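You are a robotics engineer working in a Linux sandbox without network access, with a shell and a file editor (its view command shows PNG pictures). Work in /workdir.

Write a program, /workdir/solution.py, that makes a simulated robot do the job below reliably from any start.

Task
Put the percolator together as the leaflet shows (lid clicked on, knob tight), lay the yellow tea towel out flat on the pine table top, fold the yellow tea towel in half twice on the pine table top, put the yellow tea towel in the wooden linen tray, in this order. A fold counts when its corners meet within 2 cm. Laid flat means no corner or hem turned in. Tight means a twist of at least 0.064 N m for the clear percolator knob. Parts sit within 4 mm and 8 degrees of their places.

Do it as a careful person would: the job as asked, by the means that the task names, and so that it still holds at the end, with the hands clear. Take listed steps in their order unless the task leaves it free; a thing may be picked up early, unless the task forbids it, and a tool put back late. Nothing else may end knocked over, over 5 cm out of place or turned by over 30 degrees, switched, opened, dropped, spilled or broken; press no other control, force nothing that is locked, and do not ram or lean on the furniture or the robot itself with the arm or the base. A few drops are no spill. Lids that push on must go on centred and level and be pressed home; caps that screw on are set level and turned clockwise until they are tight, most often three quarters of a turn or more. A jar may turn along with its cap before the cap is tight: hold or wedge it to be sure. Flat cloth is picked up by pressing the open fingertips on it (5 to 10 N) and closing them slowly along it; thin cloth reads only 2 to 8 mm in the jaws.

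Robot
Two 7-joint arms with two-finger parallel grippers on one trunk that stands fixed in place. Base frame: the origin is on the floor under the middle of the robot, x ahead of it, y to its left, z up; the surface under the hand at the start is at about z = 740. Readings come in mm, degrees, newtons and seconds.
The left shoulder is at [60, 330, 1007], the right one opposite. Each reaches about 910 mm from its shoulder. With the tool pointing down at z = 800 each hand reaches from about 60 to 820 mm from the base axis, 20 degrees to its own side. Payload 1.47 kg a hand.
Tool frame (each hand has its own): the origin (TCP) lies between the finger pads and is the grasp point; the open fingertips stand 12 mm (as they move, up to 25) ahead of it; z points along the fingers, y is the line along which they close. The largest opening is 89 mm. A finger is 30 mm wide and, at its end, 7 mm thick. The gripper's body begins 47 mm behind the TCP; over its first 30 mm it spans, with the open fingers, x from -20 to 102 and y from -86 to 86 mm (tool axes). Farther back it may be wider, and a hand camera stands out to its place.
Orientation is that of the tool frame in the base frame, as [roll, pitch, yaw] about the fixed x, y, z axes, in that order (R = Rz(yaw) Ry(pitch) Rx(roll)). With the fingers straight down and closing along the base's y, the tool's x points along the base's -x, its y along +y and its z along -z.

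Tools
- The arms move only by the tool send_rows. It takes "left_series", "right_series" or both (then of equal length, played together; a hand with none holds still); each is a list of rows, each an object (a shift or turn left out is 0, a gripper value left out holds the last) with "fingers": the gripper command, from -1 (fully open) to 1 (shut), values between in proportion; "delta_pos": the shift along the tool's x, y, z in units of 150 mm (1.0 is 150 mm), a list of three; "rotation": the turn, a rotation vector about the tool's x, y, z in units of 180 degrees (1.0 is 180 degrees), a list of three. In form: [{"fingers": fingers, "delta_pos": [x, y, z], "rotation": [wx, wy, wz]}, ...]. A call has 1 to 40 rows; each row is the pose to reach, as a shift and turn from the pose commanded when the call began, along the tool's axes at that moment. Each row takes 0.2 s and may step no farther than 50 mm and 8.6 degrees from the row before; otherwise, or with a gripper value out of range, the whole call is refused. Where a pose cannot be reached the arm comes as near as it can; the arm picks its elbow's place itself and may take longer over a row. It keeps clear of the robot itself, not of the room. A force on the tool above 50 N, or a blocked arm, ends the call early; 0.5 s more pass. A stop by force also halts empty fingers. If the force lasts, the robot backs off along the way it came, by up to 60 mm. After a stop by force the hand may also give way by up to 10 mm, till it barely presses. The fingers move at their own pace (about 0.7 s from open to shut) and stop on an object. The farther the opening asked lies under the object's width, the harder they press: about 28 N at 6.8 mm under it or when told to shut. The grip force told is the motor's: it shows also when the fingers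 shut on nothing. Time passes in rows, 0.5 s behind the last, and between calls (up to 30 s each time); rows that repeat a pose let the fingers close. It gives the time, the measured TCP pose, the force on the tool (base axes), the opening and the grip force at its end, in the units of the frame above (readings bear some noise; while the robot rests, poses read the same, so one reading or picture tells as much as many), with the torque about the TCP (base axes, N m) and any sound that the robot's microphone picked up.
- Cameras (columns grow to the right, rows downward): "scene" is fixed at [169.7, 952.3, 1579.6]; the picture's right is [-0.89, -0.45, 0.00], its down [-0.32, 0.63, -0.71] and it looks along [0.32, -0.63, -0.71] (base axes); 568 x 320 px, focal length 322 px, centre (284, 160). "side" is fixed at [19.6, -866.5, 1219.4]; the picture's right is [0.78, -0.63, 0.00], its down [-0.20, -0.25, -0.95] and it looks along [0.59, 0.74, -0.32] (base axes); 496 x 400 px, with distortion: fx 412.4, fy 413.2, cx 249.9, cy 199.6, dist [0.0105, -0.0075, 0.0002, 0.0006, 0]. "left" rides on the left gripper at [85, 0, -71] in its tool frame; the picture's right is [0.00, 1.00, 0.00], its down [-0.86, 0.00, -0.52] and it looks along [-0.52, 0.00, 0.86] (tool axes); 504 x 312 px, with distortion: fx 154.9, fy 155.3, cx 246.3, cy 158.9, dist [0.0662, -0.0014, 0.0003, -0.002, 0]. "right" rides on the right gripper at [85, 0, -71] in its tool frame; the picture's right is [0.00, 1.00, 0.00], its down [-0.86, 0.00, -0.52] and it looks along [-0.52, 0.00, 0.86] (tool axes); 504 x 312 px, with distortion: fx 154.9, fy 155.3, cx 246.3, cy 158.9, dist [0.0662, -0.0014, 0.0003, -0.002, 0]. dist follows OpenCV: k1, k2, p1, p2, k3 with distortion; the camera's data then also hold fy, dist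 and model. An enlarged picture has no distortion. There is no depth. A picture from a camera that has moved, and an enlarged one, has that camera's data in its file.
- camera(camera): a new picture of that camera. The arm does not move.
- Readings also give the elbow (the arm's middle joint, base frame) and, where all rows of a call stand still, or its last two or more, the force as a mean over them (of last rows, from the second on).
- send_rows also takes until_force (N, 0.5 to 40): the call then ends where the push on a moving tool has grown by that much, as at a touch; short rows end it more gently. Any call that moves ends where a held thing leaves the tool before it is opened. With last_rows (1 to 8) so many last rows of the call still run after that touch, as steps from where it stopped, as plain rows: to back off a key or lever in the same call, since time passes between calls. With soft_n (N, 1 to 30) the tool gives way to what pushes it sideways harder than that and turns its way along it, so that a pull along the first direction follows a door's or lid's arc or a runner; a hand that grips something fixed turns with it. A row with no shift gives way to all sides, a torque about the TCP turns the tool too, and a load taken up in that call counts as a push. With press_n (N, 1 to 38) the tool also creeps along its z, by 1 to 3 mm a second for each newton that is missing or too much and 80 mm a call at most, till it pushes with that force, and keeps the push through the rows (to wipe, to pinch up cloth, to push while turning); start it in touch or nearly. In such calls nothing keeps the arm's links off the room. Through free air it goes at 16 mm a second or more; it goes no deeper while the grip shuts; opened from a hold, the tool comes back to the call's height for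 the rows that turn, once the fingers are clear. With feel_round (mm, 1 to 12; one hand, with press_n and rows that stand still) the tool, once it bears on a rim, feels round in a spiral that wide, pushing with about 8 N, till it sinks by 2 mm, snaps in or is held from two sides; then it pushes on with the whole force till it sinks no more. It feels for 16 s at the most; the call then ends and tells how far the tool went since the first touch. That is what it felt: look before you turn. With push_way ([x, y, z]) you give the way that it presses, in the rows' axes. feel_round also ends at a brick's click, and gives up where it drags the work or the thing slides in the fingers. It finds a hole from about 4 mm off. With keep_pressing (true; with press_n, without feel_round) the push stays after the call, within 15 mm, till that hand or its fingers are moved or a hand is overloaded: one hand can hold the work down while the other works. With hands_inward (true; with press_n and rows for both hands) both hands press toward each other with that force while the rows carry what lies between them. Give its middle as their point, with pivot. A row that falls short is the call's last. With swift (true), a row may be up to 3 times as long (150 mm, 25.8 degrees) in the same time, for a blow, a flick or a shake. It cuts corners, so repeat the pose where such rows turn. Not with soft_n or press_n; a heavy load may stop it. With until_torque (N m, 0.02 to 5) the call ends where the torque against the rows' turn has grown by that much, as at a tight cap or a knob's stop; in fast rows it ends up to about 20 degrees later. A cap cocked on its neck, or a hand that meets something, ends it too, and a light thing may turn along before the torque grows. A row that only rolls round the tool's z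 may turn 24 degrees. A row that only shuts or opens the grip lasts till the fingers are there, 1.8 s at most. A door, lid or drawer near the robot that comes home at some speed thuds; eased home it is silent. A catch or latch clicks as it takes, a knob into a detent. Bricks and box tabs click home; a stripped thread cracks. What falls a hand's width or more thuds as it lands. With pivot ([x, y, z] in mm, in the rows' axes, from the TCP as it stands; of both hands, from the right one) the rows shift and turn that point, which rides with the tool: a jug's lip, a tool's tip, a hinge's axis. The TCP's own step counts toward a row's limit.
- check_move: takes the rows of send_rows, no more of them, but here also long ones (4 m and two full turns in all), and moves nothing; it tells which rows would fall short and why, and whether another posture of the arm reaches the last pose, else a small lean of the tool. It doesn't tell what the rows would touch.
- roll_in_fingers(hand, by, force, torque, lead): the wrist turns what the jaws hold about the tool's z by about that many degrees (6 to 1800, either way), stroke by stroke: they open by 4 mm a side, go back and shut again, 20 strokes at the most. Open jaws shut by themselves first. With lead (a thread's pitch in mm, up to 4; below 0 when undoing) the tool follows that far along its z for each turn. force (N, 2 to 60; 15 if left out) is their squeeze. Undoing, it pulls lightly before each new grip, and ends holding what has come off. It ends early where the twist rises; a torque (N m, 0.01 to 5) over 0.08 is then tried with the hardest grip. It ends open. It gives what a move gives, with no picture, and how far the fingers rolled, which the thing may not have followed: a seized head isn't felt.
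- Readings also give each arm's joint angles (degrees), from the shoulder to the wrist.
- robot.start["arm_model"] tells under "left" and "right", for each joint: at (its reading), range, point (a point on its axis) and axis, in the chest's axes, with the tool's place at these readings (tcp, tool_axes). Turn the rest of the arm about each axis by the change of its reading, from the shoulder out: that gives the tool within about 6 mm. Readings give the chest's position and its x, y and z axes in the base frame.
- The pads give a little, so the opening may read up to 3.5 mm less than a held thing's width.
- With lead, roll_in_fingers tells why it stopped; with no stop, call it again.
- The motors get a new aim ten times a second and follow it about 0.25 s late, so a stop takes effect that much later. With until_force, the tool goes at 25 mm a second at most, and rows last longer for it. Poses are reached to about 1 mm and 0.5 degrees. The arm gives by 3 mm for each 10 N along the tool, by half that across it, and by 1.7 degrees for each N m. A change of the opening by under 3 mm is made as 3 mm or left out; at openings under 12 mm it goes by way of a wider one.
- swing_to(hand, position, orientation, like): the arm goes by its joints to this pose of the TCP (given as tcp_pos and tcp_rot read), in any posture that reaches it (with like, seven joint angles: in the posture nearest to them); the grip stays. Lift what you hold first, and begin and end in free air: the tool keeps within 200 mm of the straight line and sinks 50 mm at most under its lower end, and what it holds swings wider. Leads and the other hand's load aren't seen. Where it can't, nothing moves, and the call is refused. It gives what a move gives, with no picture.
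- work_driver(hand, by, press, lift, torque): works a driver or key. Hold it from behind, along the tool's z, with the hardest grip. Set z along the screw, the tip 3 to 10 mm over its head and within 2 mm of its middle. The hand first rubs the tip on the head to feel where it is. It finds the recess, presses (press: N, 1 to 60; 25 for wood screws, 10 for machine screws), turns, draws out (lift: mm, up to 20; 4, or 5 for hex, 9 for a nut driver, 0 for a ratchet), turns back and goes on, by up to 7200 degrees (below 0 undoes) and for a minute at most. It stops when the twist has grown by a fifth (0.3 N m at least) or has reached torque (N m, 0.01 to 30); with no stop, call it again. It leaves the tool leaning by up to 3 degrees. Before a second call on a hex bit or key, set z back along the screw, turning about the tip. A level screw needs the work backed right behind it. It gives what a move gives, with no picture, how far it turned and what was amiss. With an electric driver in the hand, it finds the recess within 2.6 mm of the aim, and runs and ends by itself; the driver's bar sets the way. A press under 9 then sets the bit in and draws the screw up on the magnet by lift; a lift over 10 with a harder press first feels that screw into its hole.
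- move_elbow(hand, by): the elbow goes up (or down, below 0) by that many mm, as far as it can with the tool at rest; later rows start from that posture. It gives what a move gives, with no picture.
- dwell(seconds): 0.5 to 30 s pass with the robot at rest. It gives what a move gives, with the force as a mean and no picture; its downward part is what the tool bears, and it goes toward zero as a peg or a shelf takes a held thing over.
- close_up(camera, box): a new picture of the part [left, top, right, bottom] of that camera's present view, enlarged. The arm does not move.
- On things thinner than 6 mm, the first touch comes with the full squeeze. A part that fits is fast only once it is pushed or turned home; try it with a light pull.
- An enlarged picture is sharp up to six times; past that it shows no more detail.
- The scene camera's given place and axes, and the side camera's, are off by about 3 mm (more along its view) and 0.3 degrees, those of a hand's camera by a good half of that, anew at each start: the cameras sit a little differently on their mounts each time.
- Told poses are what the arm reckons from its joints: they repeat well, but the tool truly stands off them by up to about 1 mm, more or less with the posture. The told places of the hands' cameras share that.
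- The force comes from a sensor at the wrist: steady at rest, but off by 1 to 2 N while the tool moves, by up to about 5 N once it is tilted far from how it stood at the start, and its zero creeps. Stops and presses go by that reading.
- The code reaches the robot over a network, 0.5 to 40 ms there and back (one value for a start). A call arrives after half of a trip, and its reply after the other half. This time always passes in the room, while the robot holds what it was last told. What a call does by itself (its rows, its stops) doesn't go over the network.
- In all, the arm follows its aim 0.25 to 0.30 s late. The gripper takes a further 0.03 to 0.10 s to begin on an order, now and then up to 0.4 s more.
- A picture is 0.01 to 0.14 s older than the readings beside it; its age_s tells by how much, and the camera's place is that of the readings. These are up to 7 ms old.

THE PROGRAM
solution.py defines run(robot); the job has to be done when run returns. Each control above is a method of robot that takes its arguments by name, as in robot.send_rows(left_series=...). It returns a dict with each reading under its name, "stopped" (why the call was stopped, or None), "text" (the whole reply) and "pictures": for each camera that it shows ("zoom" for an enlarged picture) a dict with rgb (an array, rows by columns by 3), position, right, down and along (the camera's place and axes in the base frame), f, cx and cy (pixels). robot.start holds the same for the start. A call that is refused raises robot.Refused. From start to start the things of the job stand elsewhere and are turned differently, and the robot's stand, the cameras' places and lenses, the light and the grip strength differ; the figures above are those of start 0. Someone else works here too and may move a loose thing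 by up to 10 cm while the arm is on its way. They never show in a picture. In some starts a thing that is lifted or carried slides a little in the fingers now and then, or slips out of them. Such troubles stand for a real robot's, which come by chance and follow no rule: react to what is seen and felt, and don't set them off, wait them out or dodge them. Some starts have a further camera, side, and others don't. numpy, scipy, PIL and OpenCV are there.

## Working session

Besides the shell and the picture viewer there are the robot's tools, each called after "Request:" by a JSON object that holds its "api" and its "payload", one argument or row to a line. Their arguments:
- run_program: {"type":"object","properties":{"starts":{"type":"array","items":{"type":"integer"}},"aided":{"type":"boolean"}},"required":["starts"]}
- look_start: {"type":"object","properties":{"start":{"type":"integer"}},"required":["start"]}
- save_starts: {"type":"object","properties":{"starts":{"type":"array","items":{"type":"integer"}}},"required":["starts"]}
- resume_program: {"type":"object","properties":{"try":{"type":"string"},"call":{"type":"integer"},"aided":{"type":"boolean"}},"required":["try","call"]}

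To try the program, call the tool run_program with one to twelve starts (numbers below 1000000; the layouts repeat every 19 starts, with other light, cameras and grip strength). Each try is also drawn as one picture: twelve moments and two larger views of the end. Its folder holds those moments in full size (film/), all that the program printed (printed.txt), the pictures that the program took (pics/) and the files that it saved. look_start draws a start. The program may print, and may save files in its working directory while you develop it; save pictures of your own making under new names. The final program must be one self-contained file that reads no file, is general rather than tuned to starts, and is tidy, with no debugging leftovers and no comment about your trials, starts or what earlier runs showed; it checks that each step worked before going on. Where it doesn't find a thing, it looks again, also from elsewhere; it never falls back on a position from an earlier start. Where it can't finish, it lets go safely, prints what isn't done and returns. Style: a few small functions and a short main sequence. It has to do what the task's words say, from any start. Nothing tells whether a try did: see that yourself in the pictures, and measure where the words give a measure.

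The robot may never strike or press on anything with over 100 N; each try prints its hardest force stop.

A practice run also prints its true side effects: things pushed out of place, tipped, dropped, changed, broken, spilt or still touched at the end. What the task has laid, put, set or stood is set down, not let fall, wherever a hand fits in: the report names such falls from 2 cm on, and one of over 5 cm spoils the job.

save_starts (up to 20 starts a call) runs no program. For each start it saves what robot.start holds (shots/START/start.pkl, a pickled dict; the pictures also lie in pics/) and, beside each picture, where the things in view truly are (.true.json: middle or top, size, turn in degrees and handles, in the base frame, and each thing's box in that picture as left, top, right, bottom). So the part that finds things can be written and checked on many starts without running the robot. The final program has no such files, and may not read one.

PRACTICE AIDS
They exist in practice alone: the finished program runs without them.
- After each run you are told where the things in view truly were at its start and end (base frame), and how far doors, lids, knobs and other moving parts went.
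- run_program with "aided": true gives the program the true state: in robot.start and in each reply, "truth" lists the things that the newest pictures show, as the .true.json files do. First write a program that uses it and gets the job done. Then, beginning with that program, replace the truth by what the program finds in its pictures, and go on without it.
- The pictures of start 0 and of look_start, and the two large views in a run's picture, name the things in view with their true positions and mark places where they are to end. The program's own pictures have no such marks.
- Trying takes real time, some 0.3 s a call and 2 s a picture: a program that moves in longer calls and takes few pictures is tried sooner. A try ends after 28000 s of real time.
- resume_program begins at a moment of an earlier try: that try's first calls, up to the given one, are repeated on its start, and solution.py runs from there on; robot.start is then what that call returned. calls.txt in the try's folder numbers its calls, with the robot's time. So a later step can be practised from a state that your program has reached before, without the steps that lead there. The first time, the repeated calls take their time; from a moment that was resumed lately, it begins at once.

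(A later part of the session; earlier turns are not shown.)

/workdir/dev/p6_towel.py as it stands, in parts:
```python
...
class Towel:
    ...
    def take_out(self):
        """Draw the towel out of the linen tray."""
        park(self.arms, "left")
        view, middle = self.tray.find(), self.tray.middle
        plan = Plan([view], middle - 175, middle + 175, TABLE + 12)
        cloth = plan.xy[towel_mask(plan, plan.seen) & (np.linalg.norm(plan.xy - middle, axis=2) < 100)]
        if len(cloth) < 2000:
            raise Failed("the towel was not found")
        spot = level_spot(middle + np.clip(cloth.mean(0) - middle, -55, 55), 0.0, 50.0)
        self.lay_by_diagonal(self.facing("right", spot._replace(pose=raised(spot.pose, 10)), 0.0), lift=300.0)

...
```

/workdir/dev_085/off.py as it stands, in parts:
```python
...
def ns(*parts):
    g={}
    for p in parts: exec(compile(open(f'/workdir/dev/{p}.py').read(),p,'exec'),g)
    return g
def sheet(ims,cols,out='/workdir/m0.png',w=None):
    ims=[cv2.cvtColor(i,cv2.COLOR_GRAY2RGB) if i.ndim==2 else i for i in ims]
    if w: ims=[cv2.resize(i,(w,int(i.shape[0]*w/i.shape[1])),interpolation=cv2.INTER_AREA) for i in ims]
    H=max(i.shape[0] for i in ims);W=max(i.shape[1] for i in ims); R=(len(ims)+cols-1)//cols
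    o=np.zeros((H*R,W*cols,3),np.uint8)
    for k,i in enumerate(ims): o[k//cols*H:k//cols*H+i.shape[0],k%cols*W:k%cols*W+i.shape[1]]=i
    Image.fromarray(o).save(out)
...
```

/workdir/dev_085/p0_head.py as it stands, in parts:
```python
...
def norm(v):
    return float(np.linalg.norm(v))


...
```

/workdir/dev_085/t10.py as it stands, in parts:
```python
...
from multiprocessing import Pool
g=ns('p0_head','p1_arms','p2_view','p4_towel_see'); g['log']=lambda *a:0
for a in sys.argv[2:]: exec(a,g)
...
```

```bash
cd /workdir; cat dev/off.py; ls runs/092_start*/v*.pkl | wc -l; for d in runs/092_start76; do cat $d/log.txt | cut -c1-200 | head -70; done; grep -n -i -E "force|stopped" runs/092_start80/log.txt | head
```

```text
import sys,json,glob,pickle,numpy as np,cv2
from PIL import Image
sys.path.insert(0,'/workdir')
def loadpic(f):
    d=json.load(open(f[:-4]+'.json')); d['rgb']=np.array(Image.open(f).convert('RGB')); return d
def ns(*parts):
    g={}
    for p in parts: exec(compile(open(f'/workdir/dev/{p}.py').read(),p,'exec'),g)
    return g
def sheet(ims,cols,out='/workdir/m0.png',w=None):
    ims=[cv2.cvtColor(i,cv2.COLOR_GRAY2RGB) if i.ndim==2 else i for i in ims]
    if w: ims=[cv2.resize(i,(w,int(i.shape[0]*w/i.shape[1])),interpolation=cv2.INTER_AREA) for i in ims]
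    H=max(i.shape[0] for i in ims);W=max(i.shape[1] for i in ims); R=(len(ims)+cols-1)//cols
    o=np.zeros((H*R,W*cols,3),np.uint8)
    for k,i in enumerate(ims): o[k//cols*H:k//cols*H+i.shape[0],k%cols*W:k%cols*W+i.shape[1]]=i
    Image.fromarray(o).save(out)
def things(s):
    T={}
    for f in glob.glob(f'/workdir/shots/{s}/pics/*.true.json'):
        for t in json.load(open(f))['things']: T[t['name']]=t
    return T

def loadq(f,g):
    d=np.load(f); P=g['Plan'].__new__(g['Plan']); P.rgb=d['rgb']; P.seen=d['seen']; P.low=d['low']; P.cell=1.0
    P.xy=np.stack(np.meshgrid(P.low[0]+np.arange(P.rgb.shape[0]),P.low[1]+np.arange(P.rgb.shape[1]),indexing='ij'),-1)
    z=d['zone']; return P,(P.xy[...,0]>z[0]+2)&(P.xy[...,0]<z[2]-2),d['true']
33
[   13]    seen pot [644.7 461.3 735.5] 1.0 near [640. 461. 740.] [([642.0, 453.0, 802.0], 0)]
[   18]    seen pot [643.5 462.9 735.7] 1.0 near [644.7 461.3 735.5] [([642.0, 453.0, 802.0], 0)]
[   23]    seen pot [644.9 461.3 735.6] 1.0 near [644.7 461.3 735.5] [([642.0, 453.0, 802.0], 0)]
[   23] shift [ 0.9  0.5 -4.4]
[   33]    edge 0 4.8
[   33]    edge 1 5.8
[   33] ROOM -3 -5 278.0
[   45] TRAY 0.71 [ 502. -158.] -2.0 [-4. -4.  0.]
[   50] wall t 56.9 r [ 498.2 -267.7  791.3 -181.9   -0.    -0. ] F [-0.5  1.8  1. ] gap 6.0 27.5 q [-49  23  56 133 -31  38  32] 
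[   61] TRAY 0.58 [ 442.  -450.5] 0.0 [-4.   0.5  0. ]
[   68]    leaflet 0.72 [672.  32.] -1.0
[   68] ZONE [ 262.  -338.   668.3  278. ] 78.0
[   73]    true [[411, -12, 741], [472, 118, 741], [432, 136, 741], [574, -47, 741]] open 0.21 top 828.0
[   73] LOOK1  area 0.214 hems []
[   97] shut t 98.4 r [ 427.    60.6  766.8 -149.5    0.9   -1.1] F [-1.8  1.7  7.2] gap 4.1 27.6 q [-86 -45 127 110  45  50 -12] 
[  150]    true [[418, -110, 741], [450, -267, 941], [434, -127, 743], [464, 64, 741]] open 0.31 top 969.0
[  150] LOOK2  area 0.469 hems []
[  150] TRAIL 312 0.9
[  180] shut t 130.9 l [454.6  27.9 765.5 144.4  -0.5  -1.4] F [1.  1.2 6.5] gap 2.4 27.8 q [ 18  25  19 123 -11  34   9] 
[  203] WIDTH 439 2.4 4.1 [-0.1 -1.6 -0.4] [135, -45]
[  237]    true [[382, 35, 741], [548, -259, 741], [300, -85, 741], [570, 212, 741]] open 0.54 top 766.0
[  237] LOOK3  area 0.553 hems [1.15, 0.86, -0.37]
[  237] HEM 1.15 [(45, 0), (45, 0)]
[  255] shut t 175.2 l [594.4 192.8 766.2  39.6   1.2  -1.1] F [-1.1  0.8  6. ] gap 2.4 27.8 q [   1   32   14  110  -11   38 -119] 
[  255] shut t 175.2 r [ 334.8  -93.9  765.9 -132.     1.2   -0.6] F [-3.8  0.1 14.3] gap 2.4 27.5 q [-55 -32 103 148  54  38 -45] 
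[  277] WIDTH 401 2.4 2.4 [ 0.1 -1.6 -0.3] [82, -89]
[  297] P lay      <533> 292,238,741   287,-197,743  590,-204,745  571,210,742   | l 592,205,771 g2.4 F2 T-0.03,0.07 r 590,-189,770 g2.4 F-0 T-0.02,0.01
[  316]    true [[293, 239, 741], [287, -197, 743], [620, -201, 749], [617, 225, 749]] open 0.99 top 759.0
[  316] LOOK6  area 1.006 hems [1.18, 1.1]
[  316]    box 435.0 340.0 sizes [ 3.8  1.4 -1.4 -1.5] askew 2 stray 7.0 missing 7.2
[  316]    box 435.0 340.0 sizes [ 3.8  1.4 -1.4 -1.5] askew 2 stray 7.0 missing 7.2
[  316]    box 435.0 337.0 sizes [ 3.8  4.4 -1.4  1.5] askew 2 stray 7.0 missing 7.2
[  316]    spans [ 5. -1. -6. -8.] missing [2.4 6.  1.6 7.2]
[  325]    true [[293, 239, 741], [287, -197, 743], [620, -201, 749], [617, 225, 749]] open 0.99 top 759.0
[  328] RISE 8.0 True
[  328] HEM 1.18 [(45, 0), (45, 0)]
[  345] shut t 233.5 l [325.8 223.  765.6  90.2   1.8  -0.1] F [-0.6 -1.1  6.8] gap 2.4 28.1 q [-24 -11  52 167  24  20 -84] 
[  345] shut t 233.5 r [ 321.3 -180.2  766.1  -89.9    1.6   -0.2] F [-1.5  0.3  6.7] gap 2.0 27.9 q [-29 -10  65 164  23  21 -76] 
[  370] WIDTH 409 2.4 2.0 [-0.1 -1.6 -0.5] [91, -89]
[  389] P lay      <531> 593,223,747   591,-199,776  290,-213,741  296,221,751   | l 593,211,771 g2.4 F-0 T-0.06,0.02 r 591,-193,770 g2.0 F-0 T0.00,0.08
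[  404]    true [[622, 222, 754], [625, -205, 741], [290, -213, 741], [296, 221, 751]] open 0.99 top 754.0
[  404] LOOK10  area 1.01 hems [1.16, 1.14]
[  404]    box 435.0 340.0 sizes [ 5.3 -4.1  2.   2.2] askew 1 stray 5.6 missing 6.0
[  404]    box 435.0 340.0 sizes [ 5.3 -4.1  2.   2.2] askew 1 stray 5.6 missing 6.0
[  404]    box 435.0 337.0 sizes [ 5.3 -1.1  2.   5.2] askew 1 stray 5.6 missing 6.0
[  404]    spans [ 3.  0.  1. -3.] missing [6.  2.7 3.8 2.1]
[  412]    true [[622, 222, 754], [625, -205, 741], [290, -213, 741], [296, 221, 751]] open 0.99 top 754.0
[  415] RISE 0.0 True
[  415] HEM 1.16 [(45, 0), (45, 0)]
[  432] shut t 291.7 l [328.3 204.8 765.8  87.3   1.8  -0.2] F [-1.9  0.   7.1] gap 3.6 10.3 q [-24 -10  55 165  21  20 -82] 
[  432] shut t 291.7 r [ 321.7 -196.3  766.2  -90.9    1.4    0.1] F [0.1 0.4 3.2] gap 2.4 28.2 q [-26 -11  59 165  25  21 -79] 
[  454] WIDTH 409 2.4 2.4 [ 0.2 -1.1 -0.5] [88, -90]
[  474] P lay      <534> 291,230,741   289,-203,742  592,-211,747  594,208,776   | l 592,208,771 g2.4 F-0 T-0.01,-0.01 r 592,-195,771 g2.4 F-1 T-0.03,0.04
[  490]    true [[291, 230, 741], [289, -203, 742], [621, -209, 752], [626, 221, 741]] open 1.0 top 753.0
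[  490] LOOK14  area 1.014 hems [1.18, 1.11]
[  490]    box 435.0 340.0 sizes [ 4.2 -1.7  3.3  1.2] askew 1 stray 5.2 missing 4.7
[  490]    box 435.0 340.0 sizes [ 4.2 -1.7  3.3  1.2] askew 1 stray 5.2 missing 4.7
[  490]    box 435.0 337.0 sizes [4.2 1.3 3.3 4.2] askew 1 stray 5.2 missing 4.7
[  490]    spans [ 4.  1.  3. -1.] missing [4.7 4.2 3.8 3.2]
[  497]    true [[291, 230, 741], [289, -203, 742], [621, -209, 752], [626, 221, 741]] open 1.0 top 753.0
[  500] RISE 11.0 True
[  500] HEM 1.18 [(45, 0), (45, 0)]
[  515] shut t 349.7 l [323.3 215.  765.7  90.7   1.5  -0.1] F [-0.4 -0.1  3.2] gap 2.4 27.5 q [-23 -11  54 166  25  21 -82] 
[  515] shut t 349.7 r [ 321.2 -190.4  766.2  -95.8    1.5   -0.2] F [-1.2  0.7  7.9] gap 2.4 28.5 q [-32 -13  68 164  30  22 -76] 
[  537] WIDTH 414 2.4 2.4 [ 0.1 -1.6 -0.2] [91, -95]
[  558] P lay      <532> 592,227,746   590,-212,745  290,-211,741  292,224,749   | l 591,213,770 g2.4 F-0 T-0.06,0.02 r 591,-198,770 g2.4 F-1 T-0.08,0.04
[  575]    true [[623, 225, 753], [618, -209, 758], [290, -211, 741], [292, 224, 749]] open 0.99 top 758.0
[  575] LOOK18  area 1.022 hems [1.17, 1.14]
[  575]    box 435.0 340.0 sizes [ 4.  -0.9  5.1  4.6] askew 1 stray 5.5 missing 4.1
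[  575]    box 435.0 340.0 sizes [ 4.  -0.9  5.1  4.6] askew 1 stray 5.5 missing 4.1
90:[  949] STOP send_rows t 566.9 l [316.2 124.5 766.3  90.7   1.4   0. ] F [-0.1  0.6  4.1] gap 24.0 0.1 q [-45  -8  88 158  20  22 -64] stopped in row 6 (right hand): the force on the tool passed its limit at 50 N (the reading
91:[  949] STOP send_rows t 566.9 r [ 294.5 -279.6  765.9  -89.1    1.9    0.1] F [-1.3 -0.3  2.9] gap 30.0 0.1 q [-13 -20  36 176  30  22 -98] stopped in row 6 (right hand): the force on the tool passed its limit at 50 N (the reading
```

```bash
cd /workdir; sed -n 78,100p runs/092_start80/log.txt | cut -c1-700; grep -n "hardest" -r runs/092_start80/* | head -3; ls runs/092_start80; tail -30 runs/092_start80/calls.txt | cut -c1-200 | head -3
```

```text
[  852] shut t 508.1 r [ 600.3 -294.3  766.3  -88.7   -1.     0.1] F [1.3 0.2 6.3] gap 5.9 4.9 q [ -8  31  13 110 -10  40 -81] 
[  877] WIDTH 412 2.4 1.6 [-0.4 -1.2 -0.3] [86, -90]
[  902] P lay      <542> 297,142,746   273,-291,751  592,-312,761  594,112,751   | l 593,110,773 g2.4 F4 T-0.03,0.07 r 591,-298,770 g1.6 F-0 T0.04,0.01
[  924]    true [[297, 142, 746], [273, -291, 751], [608, -310, 742], [629, 113, 741]] open 1.0 top 752.0
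[  924] LOOK23  area 1.004 hems [1.16, 1.13]
[  924]    box 435.0 340.0 sizes [ 3.7 -0.   2.7 -6.6] askew 4 stray 8.7 missing 2.1
[  924]    box 435.0 340.0 sizes [ 3.7 -0.   2.7 -6.6] askew 4 stray 8.7 missing 2.1
[  924]    box 435.0 337.0 sizes [ 3.7  3.   2.7 -3.6] askew 4 stray 8.7 missing 2.1
[  924]    spans [ 6. -1.  1.  1.] missing [1.6 0.8 1.  2.1]
[  932]    true [[297, 142, 746], [273, -291, 751], [608, -310, 742], [629, 113, 741]] open 1.0 top 752.0
[  935] RISE 1.0 True
[  935] HEM 1.16 [(45, 0), (45, 0)]
[  949] STOP send_rows t 566.9 l [316.2 124.5 766.3  90.7   1.4   0. ] F [-0.1  0.6  4.1] gap 24.0 0.1 q [-45  -8  88 158  20  22 -64] stopped in row 6 (right hand): the force on the tool passed its limit at 50 N (the reading
[  949] STOP send_rows t 566.9 r [ 294.5 -279.6  765.9  -89.1    1.9    0.1] F [-1.3 -0.3  2.9] gap 30.0 0.1 q [-13 -20  36 176  30  22 -98] stopped in row 6 (right hand): the force on the tool passed its limit at 50 N (the reading
[  956] shut t 570.1 l [328.3 124.  768.1  90.5   1.3   0. ] F [-1.5 -0.7  5.7] gap 2.4 10.0 q [-54  -7  96 156  16  23 -63] 
[  956] shut t 570.1 r [ 309.2 -279.   765.7  -89.     2.3    0.3] F [-3.2 -0.6 12. ] gap 2.7 11.3 q [-15 -16  36 173  28  20 -97] 
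[  985] WIDTH 407 2.4 2.7 [-0.3 -1.  -0.3] [94, -86]
[ 1005] P lay      <512> 590,113,759   590,-297,760  288,-300,741  322,130,753   | l 590,105,769 g2.4 F0 T-0.02,-0.01 r 590,-297,770 g2.7 F0 T0.05,-0.05
[ 1026]    true [[639, 116, 745], [623, -303, 742], [288, -300, 741], [322, 130, 753]] open 0.98 top 755.0
[ 1026] LOOK27  area 0.989 hems [1.16, 1.1]
[ 1026]    box 435.0 340.0 sizes [  5.2   3.6 -12.2  -9.1] askew 5 stray 10.5 missing 10.4
[ 1026]    box 435.0 340.0 sizes [  5.2   3.6 -12.2  -9.1] askew 5 stray 10.5 missing 10.4
[ 1026]    box 435.0 337.0 sizes [  5.2   6.6 -12.2  -6.1] askew 5 stray 10.5 missing 10.4
calls.txt
film
film.png
j04_lay_l.png
j05_lay_r.png
j10_lay_l.png
j11_lay_r.png
j13_lay_l.png
j14_lay_r.png
j17_lay_l.png
j18_lay_r.png
j21_lay_l.png
j22_lay_r.png
j25_lay_l.png
j26_lay_r.png
log.txt
p01_.png
p02_.png
p03_.png
p06_.png
p07_.png
p08_.png
p09_.png
p12_.png
p15_.png
p19_.png
p23_.png
p27_.png
pics
printed.txt
q01_.npz
q02_.npz
q03_.npz
q06_.npz
q07_.npz
q08_.npz
q09_.npz
q12_.npz
q15_.npz
q19_.npz
q23_.npz
q27_.npz
solution.py
v16.pkl
v20.pkl
v24.pkl
v28.pkl
321 571.3 s send_rows
322 572.6 s send_rows
323 575.9 s send_rows
```

```bash
cd /workdir; cat > dev/t40.py <<'E'
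import sys; sys.path.insert(0,'/workdir/dev')
from off import *
g=ns('p0_head','p2_view','p4_towel_see')
g['log']=lambda *a:0
ims=[]
for f in sorted(glob.glob('/workdir/runs/092_start*/v*.pkl')):
    d=pickle.load(open(f,'rb')); c=d['corners'][2]; t=d['true']; k=np.argmin(np.linalg.norm(t[:,:2]-c,axis=1))
    V=g['View'].__new__(g['View']); V.__dict__=d['views'][1]
    P=g['Plan']([V],np.floor(c-[130,90]),np.floor(c+[60,70]),740)
    im=np.ascontiguousarray(P.rgb[::-1,::-1]); im=cv2.resize(im,None,fx=1.3,fy=1.3)
    cv2.putText(im,f"{f.split('start')[1][:-4]} z{t[k,2]-741:.0f}",(2,12),0,0.42,(0,0,255),1)
    ims.append(im)
sheet(ims,7)
E
python3 dev/t40.py
```

```text
(no output)
```

View /workdir/m0.png

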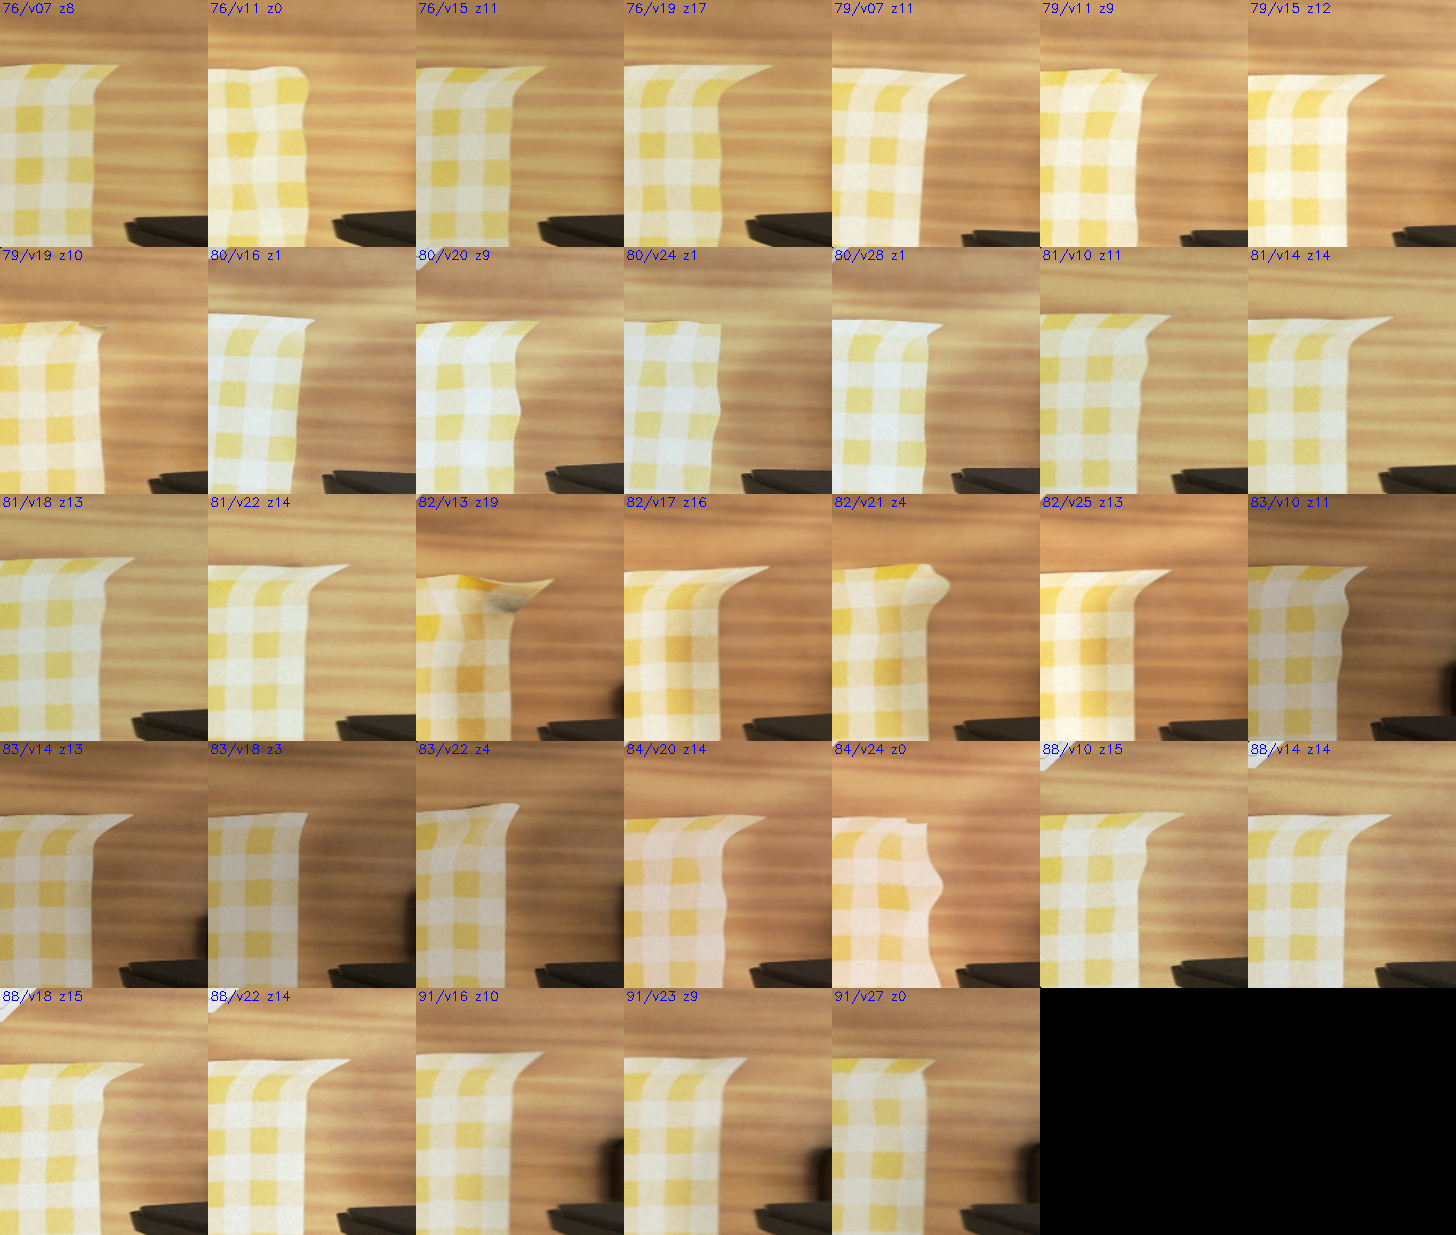

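```bash
cd /workdir; grep STOP runs/092_start80/log.txt | head -1; cat dev/p1_arms.py
```

```text
[  949] STOP send_rows t 566.9 l [316.2 124.5 766.3  90.7   1.4   0. ] F [-0.1  0.6  4.1] gap 24.0 0.1 q [-45  -8  88 158  20  22 -64] stopped in row 6 (right hand): the force on the tool passed its limit at 50 N (the reading
# ---------------------------------------------------------------- moving the arms

def pose(xy, z, yaw, lean=(0.0, 0.0)):
    """A hand pose: place, turn about the vertical, and the way the fingers lean (degrees).

    At yaw 0 the fingers close along y and the camera is on the robot's side."""
    return np.array([xy[0], xy[1], z, yaw, lean[0], lean[1]], float)


def axes_of(p):
    lean = Rotation.from_rotvec([p[5], -p[4], 0.0], degrees=True)
    return (lean * Rotation.from_euler("z", p[3], degrees=True)).as_matrix() @ np.diag([-1.0, 1.0, -1.0])


def raised(p, dz):
    return p + [0, 0, dz, 0, 0, 0]


def shifted(p, xy):
    return p + [xy[0], xy[1], 0, 0, 0, 0]


def turned(p, angle):
    return p + [0, 0, 0, angle, 0, 0]


def fingertip(gap):
    """How far the fingertips stand ahead of the TCP at this opening."""
    return 25.0 - 13.0 * ((gap - 10.0) / 79.0) ** 2


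class Arms:
    """The robot's controls, with poses in the base frame."""

    def __init__(self, robot):
        self.robot = robot
        self.now = robot.dwell(seconds=0.5)
        self.shoulder = {h: np.array(self.now["chest position"][:2]) + [60.0, 330.0 * SIDE[h]] for h in HANDS}
        self.aim = {h: self.pose(h) for h in HANDS}
        self.camera_shift = {h: np.zeros(3) for h in HANDS}

    def axes(self, hand):
        return Rotation.from_euler("xyz", self.now[hand + "_tcp_rot"], degrees=True).as_matrix()

    def place(self, hand):
        return np.array(self.now[hand + "_tcp_pos"], float)

    def gap(self, hand):
        return self.now[hand + "_finger_gap"]

    def force(self, hand):
        return np.array(self.now[hand + "_contact_force"], float)

    def wrist(self, hand, xy, yaw):
        """The last joint's angle that this yaw takes with the elbow up."""
        return SIDE[hand] * (yaw - heading(np.asarray(xy[:2]) - self.shoulder[hand])) - 180.0

    def yaw_for(self, hand, xy, wrist):
        return SIDE[hand] * (wrist - self.wrist(hand, xy, 0.0))

    def easy_yaw(self, hand, xy, yaw, period=360.0, wrist=0.0):
        """The yaw, give or take whole periods, that leaves the last joint nearest to `wrist`."""
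        return yaw - SIDE[hand] * period * round((self.wrist(hand, xy, yaw) - wrist) / period)

    def pose(self, hand):
        axes, place = self.axes(hand), self.place(hand)
        flat = axes[:2, 2]
        lean = flat / max(norm(flat), 1e-9) * np.degrees(np.arctan2(norm(flat), -axes[2, 2]))
        yaw = heading(Rotation.from_rotvec([-lean[1], lean[0], 0], degrees=True).apply(-axes[:, 0]))
        return pose(place, place[2], self.easy_yaw(hand, place, yaw, wrist=self.now[hand + "_joint angles"][6]), lean)

    def call(self, control, hands, goals=None, **arguments):
        """Use a control, and keep track of the poses that the next rows will start from."""
        try:
            self.now = getattr(self.robot, control)(**arguments)
        except self.robot.Refused as refusal:
            raise Failed(f"the robot refused a move ({refusal})")
        if self.now["stopped"] and "as was ask" not in self.now["stopped"] and "torque" not in self.now["stopped"]: say(self, 'STOP ' + control)  #DBG
        for hand in hands:
            found = self.pose(hand)
            goal = goals[hand] if goals and not self.now["stopped"] else found
            self.aim[hand] = goal + 0.3 * (found - goal) if norm(found - goal) < 2.0 else found
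        return self.now["stopped"]

    def rows(self, hand, poses, gaps):
        place, axes = self.aim[hand][:3], axes_of(self.aim[hand])
        rows = []
        for p, gap in zip(poses, gaps):
            row = {"delta_pos": (axes.T @ (p[:3] - place) / 150.0).tolist(),
                   "rotation": (Rotation.from_matrix(axes.T @ axes_of(p)).as_rotvec() / np.pi).tolist()}
            if gap is not None:
                row["fingers"] = float(np.clip(1.0 - 2.0 * gap / OPEN, -1.0, 1.0))
            rows.append(row)
        return rows

    def trace(self, ways, speed, spin):
        """Cut each hand's way points into rows that the hands play together."""
        last = {h: self.aim[h] for h in ways}
        out = {h: [] for h in ways}
        for goals in zip(*ways.values()):
            steps = [g - last[h] for h, g in zip(ways, goals)]
            seconds = max(max(norm(s[:3]) / speed, (abs(s[3]) + norm(s[4:])) / spin) for s in steps)
            count = max(1, int(np.ceil(seconds / 0.2)))
            for h, s in zip(ways, steps):
                out[h] += [last[h] + s * k / count for k in range(1, count + 1)]
                last[h] = last[h] + s
        return {h: poses + poses[-1:] for h, poses in out.items()}

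    def move(self, ways, speed=220.0, gap=None, spin=40.0, **options):
        """Take one or both hands through their way points; returns why it stopped, or None."""
        poses = self.trace({h: np.atleast_2d(w) for h, w in ways.items()}, speed, spin)
        total = len(next(iter(poses.values())))
        size = int(np.ceil(total / np.ceil(total / 40)))
        for first in range(0, total, size):
            part = {h: p[first:first + size] for h, p in poses.items()}
            series = {h + "_series": self.rows(h, p, [gap] * size) for h, p in part.items()}
            if self.call("send_rows", part, {h: p[-1] for h, p in part.items()}, **series, **options):
                return self.now["stopped"]
            if any(norm(self.place(h) - p[-1][:3]) > 15 for h, p in part.items()):
                log('SHORT', [(h[0], self.place(h).astype(int), p[-1].astype(int)) for h, p in part.items()], [str(v)[8:90] for k, v in self.now.items() if 'reach' in k])  #DBG
                return "out of reach"
        return None

    def travel(self, goals, height, **options):
        """Go up to a safe height, across, and down to the goals."""
        def lifted(p):
            return raised(p, max(0.0, height - p[2]))
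        return self.move({h: [lifted(self.aim[h]), lifted(goal), goal] for h, goal in goals.items()}, **options)

    def fingers(self, hands, gaps, **options):
        gaps = np.atleast_1d(gaps)
        series = {h + "_series": self.rows(h, [self.aim[h]] * len(gaps), gaps) for h in hands}
        return self.call("send_rows", hands, None if options else self.aim, **series, **options)

    def work_fingers(self, strokes, press):
        """Open or shut slowly while pressing down; a stroke is (first gap, last gap, the hand's shift meanwhile)."""
        count = max(1, int(max(abs(last - first) for first, last, _ in strokes.values()) / 5))
        shares = np.clip(np.arange(count + 4) / count, 0, 1)
        series = {}
        for hand, (first, last, shift) in strokes.items():
            gaps = first + (last - first) * np.r_[0, shares[:-1]]
            series[hand + "_series"] = self.rows(hand, [shifted(self.aim[hand], share * shift) for share in shares],
                                                 np.where(gaps < 13, 0.0, gaps))
        return self.call("send_rows", strokes, **series, press_n=press)

    def swing(self, hand, goal):
        """Go by the joints, and arrive with the elbow up."""
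        reach = heading(goal[:2] - self.shoulder[hand]) * -SIDE[hand]
        like = [reach, 5.0, 0.0, 105.0, 0.0, 75.0, float(np.clip(self.wrist(hand, goal, goal[3]), -170, 170))]
        turn = Rotation.from_matrix(axes_of(goal)).as_euler("xyz", degrees=True)
        try:
            self.call("swing_to", [hand], {hand: goal}, hand=hand, position=goal[:3].tolist(),
                      orientation=turn.tolist(), like=like)
        except Failed:
            log('SWING REFUSED', hand, goal)  #DBG
            self.move({hand: goal})

    def wait(self, seconds):
        self.call("dwell", [], seconds=seconds)

    def picture(self, hand, points=None):
        """The hand camera's picture, or the part of it that shows these points, enlarged."""
        shift = self.axes(hand) @ self.camera_shift[hand]
        whole = View(self.robot.camera(camera=hand)["pictures"][hand], shift)
        if points is None:
            return whole
        return View(self.robot.close_up(camera=hand, box=whole.box_round(points))["pictures"]["zoom"], shift)
```

```bash
cd /workdir; cat > dev/t41.py <<'E'
import sys; sys.path.insert(0,'/workdir/dev')
from off import *
g=ns('p0_head','p2_view','p4_towel_see')
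g['log']=lambda *a:0
unit,toward,heading,norm=g['unit'],g['toward'],g['heading'],np.linalg.norm
ims=[]
for f in sorted(glob.glob('/workdir/runs/092_start*/v*.pkl')):
    d=pickle.load(open(f,'rb')); c=d['corners'][2]; t=d['true']; k=np.argmin(np.linalg.norm(t[:,:2]-c,axis=1))
    way=unit(c-d['corners'][1]); inward=toward(heading(way)+90); res=[]
    for vi in (0,1):
        V=g['View'].__new__(g['View']); V.__dict__=d['views'][vi]
        P=g['Plan']([V],np.floor(c-[130,90]),np.floor(c+[60,70]),740)
        m=g['towel_mask'](P,P.seen)
        off=P.xy[m]-c; run,out=-off@way,-off@inward
        ref=min(out[np.abs(run-r)<5].max() for r in range(25,100,10))
        tip=out[run<9].max()
        s=(V.eye[2]-740)/norm(V.eye[:2]-c)
        res+= [ref,(tip-ref)*s]
        if vi==int(sys.argv[1]):
            im=P.rgb.copy(); e=m^g['morph'](m,cv2.MORPH_ERODE,1); im[e]=(255,0,0)
            im=np.ascontiguousarray(im[::-1,::-1]); im=cv2.resize(im,None,fx=1.3,fy=1.3)
            cv2.putText(im,f"{f.split('start')[1][:-4]} z{t[k,2]-741:.0f} m{res[-1]:.1f}",(2,12),0,0.42,(0,0,255),1)
            ims.append(im)
    print(f.split('start')[1][:-4], t[k,2]-741, np.round(res,1))
sheet(ims,7)
E
python3 dev/t41.py 1
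```

```text
76/v07 8.0 [6.  7.2 5.  6.4]
76/v11 0.0 [6.4 2.2 5.4 1.9]
76/v15 11.0 [ 6.7 10.   5.   9.3]
76/v19 17.0 [ 7.  15.7  6.  16.7]
79/v07 11.0 [10.   4.1  7.4 11.7]
79/v11 9.0 [9.8 3.2 8.6 5.4]
79/v15 12.0 [10.6 13.1  7.6 12.9]
79/v19 10.0 [9.7 4.5 7.4 2.7]Traceback (most recent call last):
  File "/workdir/dev/t41.py", line 15, in <module>
    ref=min(out[np.abs(run-r)<5].max() for r in range(25,100,10))
  File "/workdir/dev/t41.py", line 15, in <genexpr>
    ref=min(out[np.abs(run-r)<5].max() for r in range(25,100,10))
            ~~~~~~~~~~~~~~~~~~~~~~~~^^
    return umr_maximum(a, axis, None, out, keepdims, initial, where)
ValueError: zero-size array to reduction operation maximum which has no identity
```

```bash
cd /workdir; cat > dev/t41.py <<'E'
import sys; sys.path.insert(0,'/workdir/dev')
from off import *
g=ns('p0_head','p2_view','p4_towel_see')
g['log']=lambda *a:0
unit,toward,heading,norm=g['unit'],g['toward'],g['heading'],np.linalg.norm
ims=[]
for f in sorted(glob.glob('/workdir/runs/092_start*/v*.pkl')):
    d=pickle.load(open(f,'rb')); c=d['corners'][2]; t=d['true']; k=np.argmin(np.linalg.norm(t[:,:2]-c,axis=1))
    way=unit(c-d['corners'][1]); inward=toward(heading(way)+90); res=[]
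    for vi in (0,1):
        V=g['View'].__new__(g['View']); V.__dict__=d['views'][vi]
        P=g['Plan']([V],np.floor(c-[100,70]),np.floor(c+[30,50]),740)
        run,out=(c-P.xy)@way,(c-P.xy)@inward
        lab=g['lab_of'](P.rgb)
        cloth,wood=lab[(run>15)&(out<-5)],lab[(run<-12)|((run>30)&(out>28)&(out<45))]
        key=np.linalg.solve(np.cov(cloth.T)+np.cov(wood.T),cloth.mean(0)-wood.mean(0))
        m=g['largest'](lab@key>(cloth.mean(0)+wood.mean(0))@key/2)
        ref=min(out[m&(np.abs(run-r)<5)].max() for r in range(25,90,10))
        tip=out[m&(run<9)].max()
        s=(V.eye[2]-740)/norm(V.eye[:2]-c)
        res+= [ref,(tip-ref)*s]
        if vi==int(sys.argv[1]):
            im=P.rgb.copy(); e=m^g['morph'](m,cv2.MORPH_ERODE,1); im[e]=(255,0,0)
            im=np.ascontiguousarray(im[::-1,::-1]); im=cv2.resize(im,None,fx=1.6,fy=1.6)
            cv2.putText(im,f"{f.split('start')[1][:-4]} z{t[k,2]-741:.0f} m{res[-1]:.1f}",(2,12),0,0.42,(0,0,255),1)
            ims.append(im)
    print(f.split('start')[1][:-4], t[k,2]-741, np.round(res,1))
sheet(ims,7)
E
python3 dev/t41.py 1
```

```text
76/v07 8.0 [5.1 6.4 4.4 7.1]
76/v11 0.0 [5.4 1.9 4.4 2.3]
76/v15 11.0 [ 5.   6.   4.  10.6]
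76/v19 17.0 [ 6.  16.7  5.  17.1]
79/v07 11.0 [ 8.4 12.4  5.5 12. ]
79/v11 9.0 [7.8 7.  6.8 6.1]
79/v15 12.0 [ 7.8 14.1  5.8 13.3]
79/v19 10.0 [8.  5.4 6.2 3.6]
80/v16 1.0 [ 4.7 10.9  4.   4.2]
80/v20 9.0 [ 7.3 16.2  7.3  8. ]
80/v24 1.0 [5.2 1.1 4.6 1.2]
80/v28 1.0 [ 4.1 14.2  4.7  7.4]
81/v10 11.0 [ 7.1 11.1  6.1 10.3]
81/v14 14.0 [ 8.6 15.6  6.6 14.7]
81/v18 13.0 [ 7.7 12.5  5.7 12.1]
81/v22 14.0 [ 7.4 14.2  5.6 14.1]
82/v13 19.0 [ 3.3 16.5  1.1 15.5]
82/v17 16.0 [ 4.  18.   2.  17.6]
82/v21 4.0 [4.9 9.3 2.6 7.9]
82/v25 13.0 [ 2.5 12.9  1.5 12.2]
83/v10 11.0 [1.  9.7 1.  9. ]
83/v14 13.0 [ 0.3 14.   0.3 13.6]
83/v18 3.0 [-0.3  3.   0.6  3. ]
83/v22 4.0 [-0.2  4.8 -0.2  4.7]
84/v20 14.0 [ 7.9 14.8  6.  14.5]
84/v24 0.0 [ 6.9 -0.4  5.9 -0.5]
88/v10 15.0 [ 6.4 15.9  5.4 15.6]
88/v14 14.0 [ 9.8 15.5  5.9 14.6]
88/v18 15.0 [ 7.3 16.   5.6 15.4]
88/v22 14.0 [ 8.9 15.6  5.9 14.5]
91/v16 10.0 [ 6.5 11.9  4.3 10.2]
91/v23 9.0 [ 7.  10.7  4.1  9. ]
91/v27 0.0 [6.2 5.1 4.9 1.7]
```

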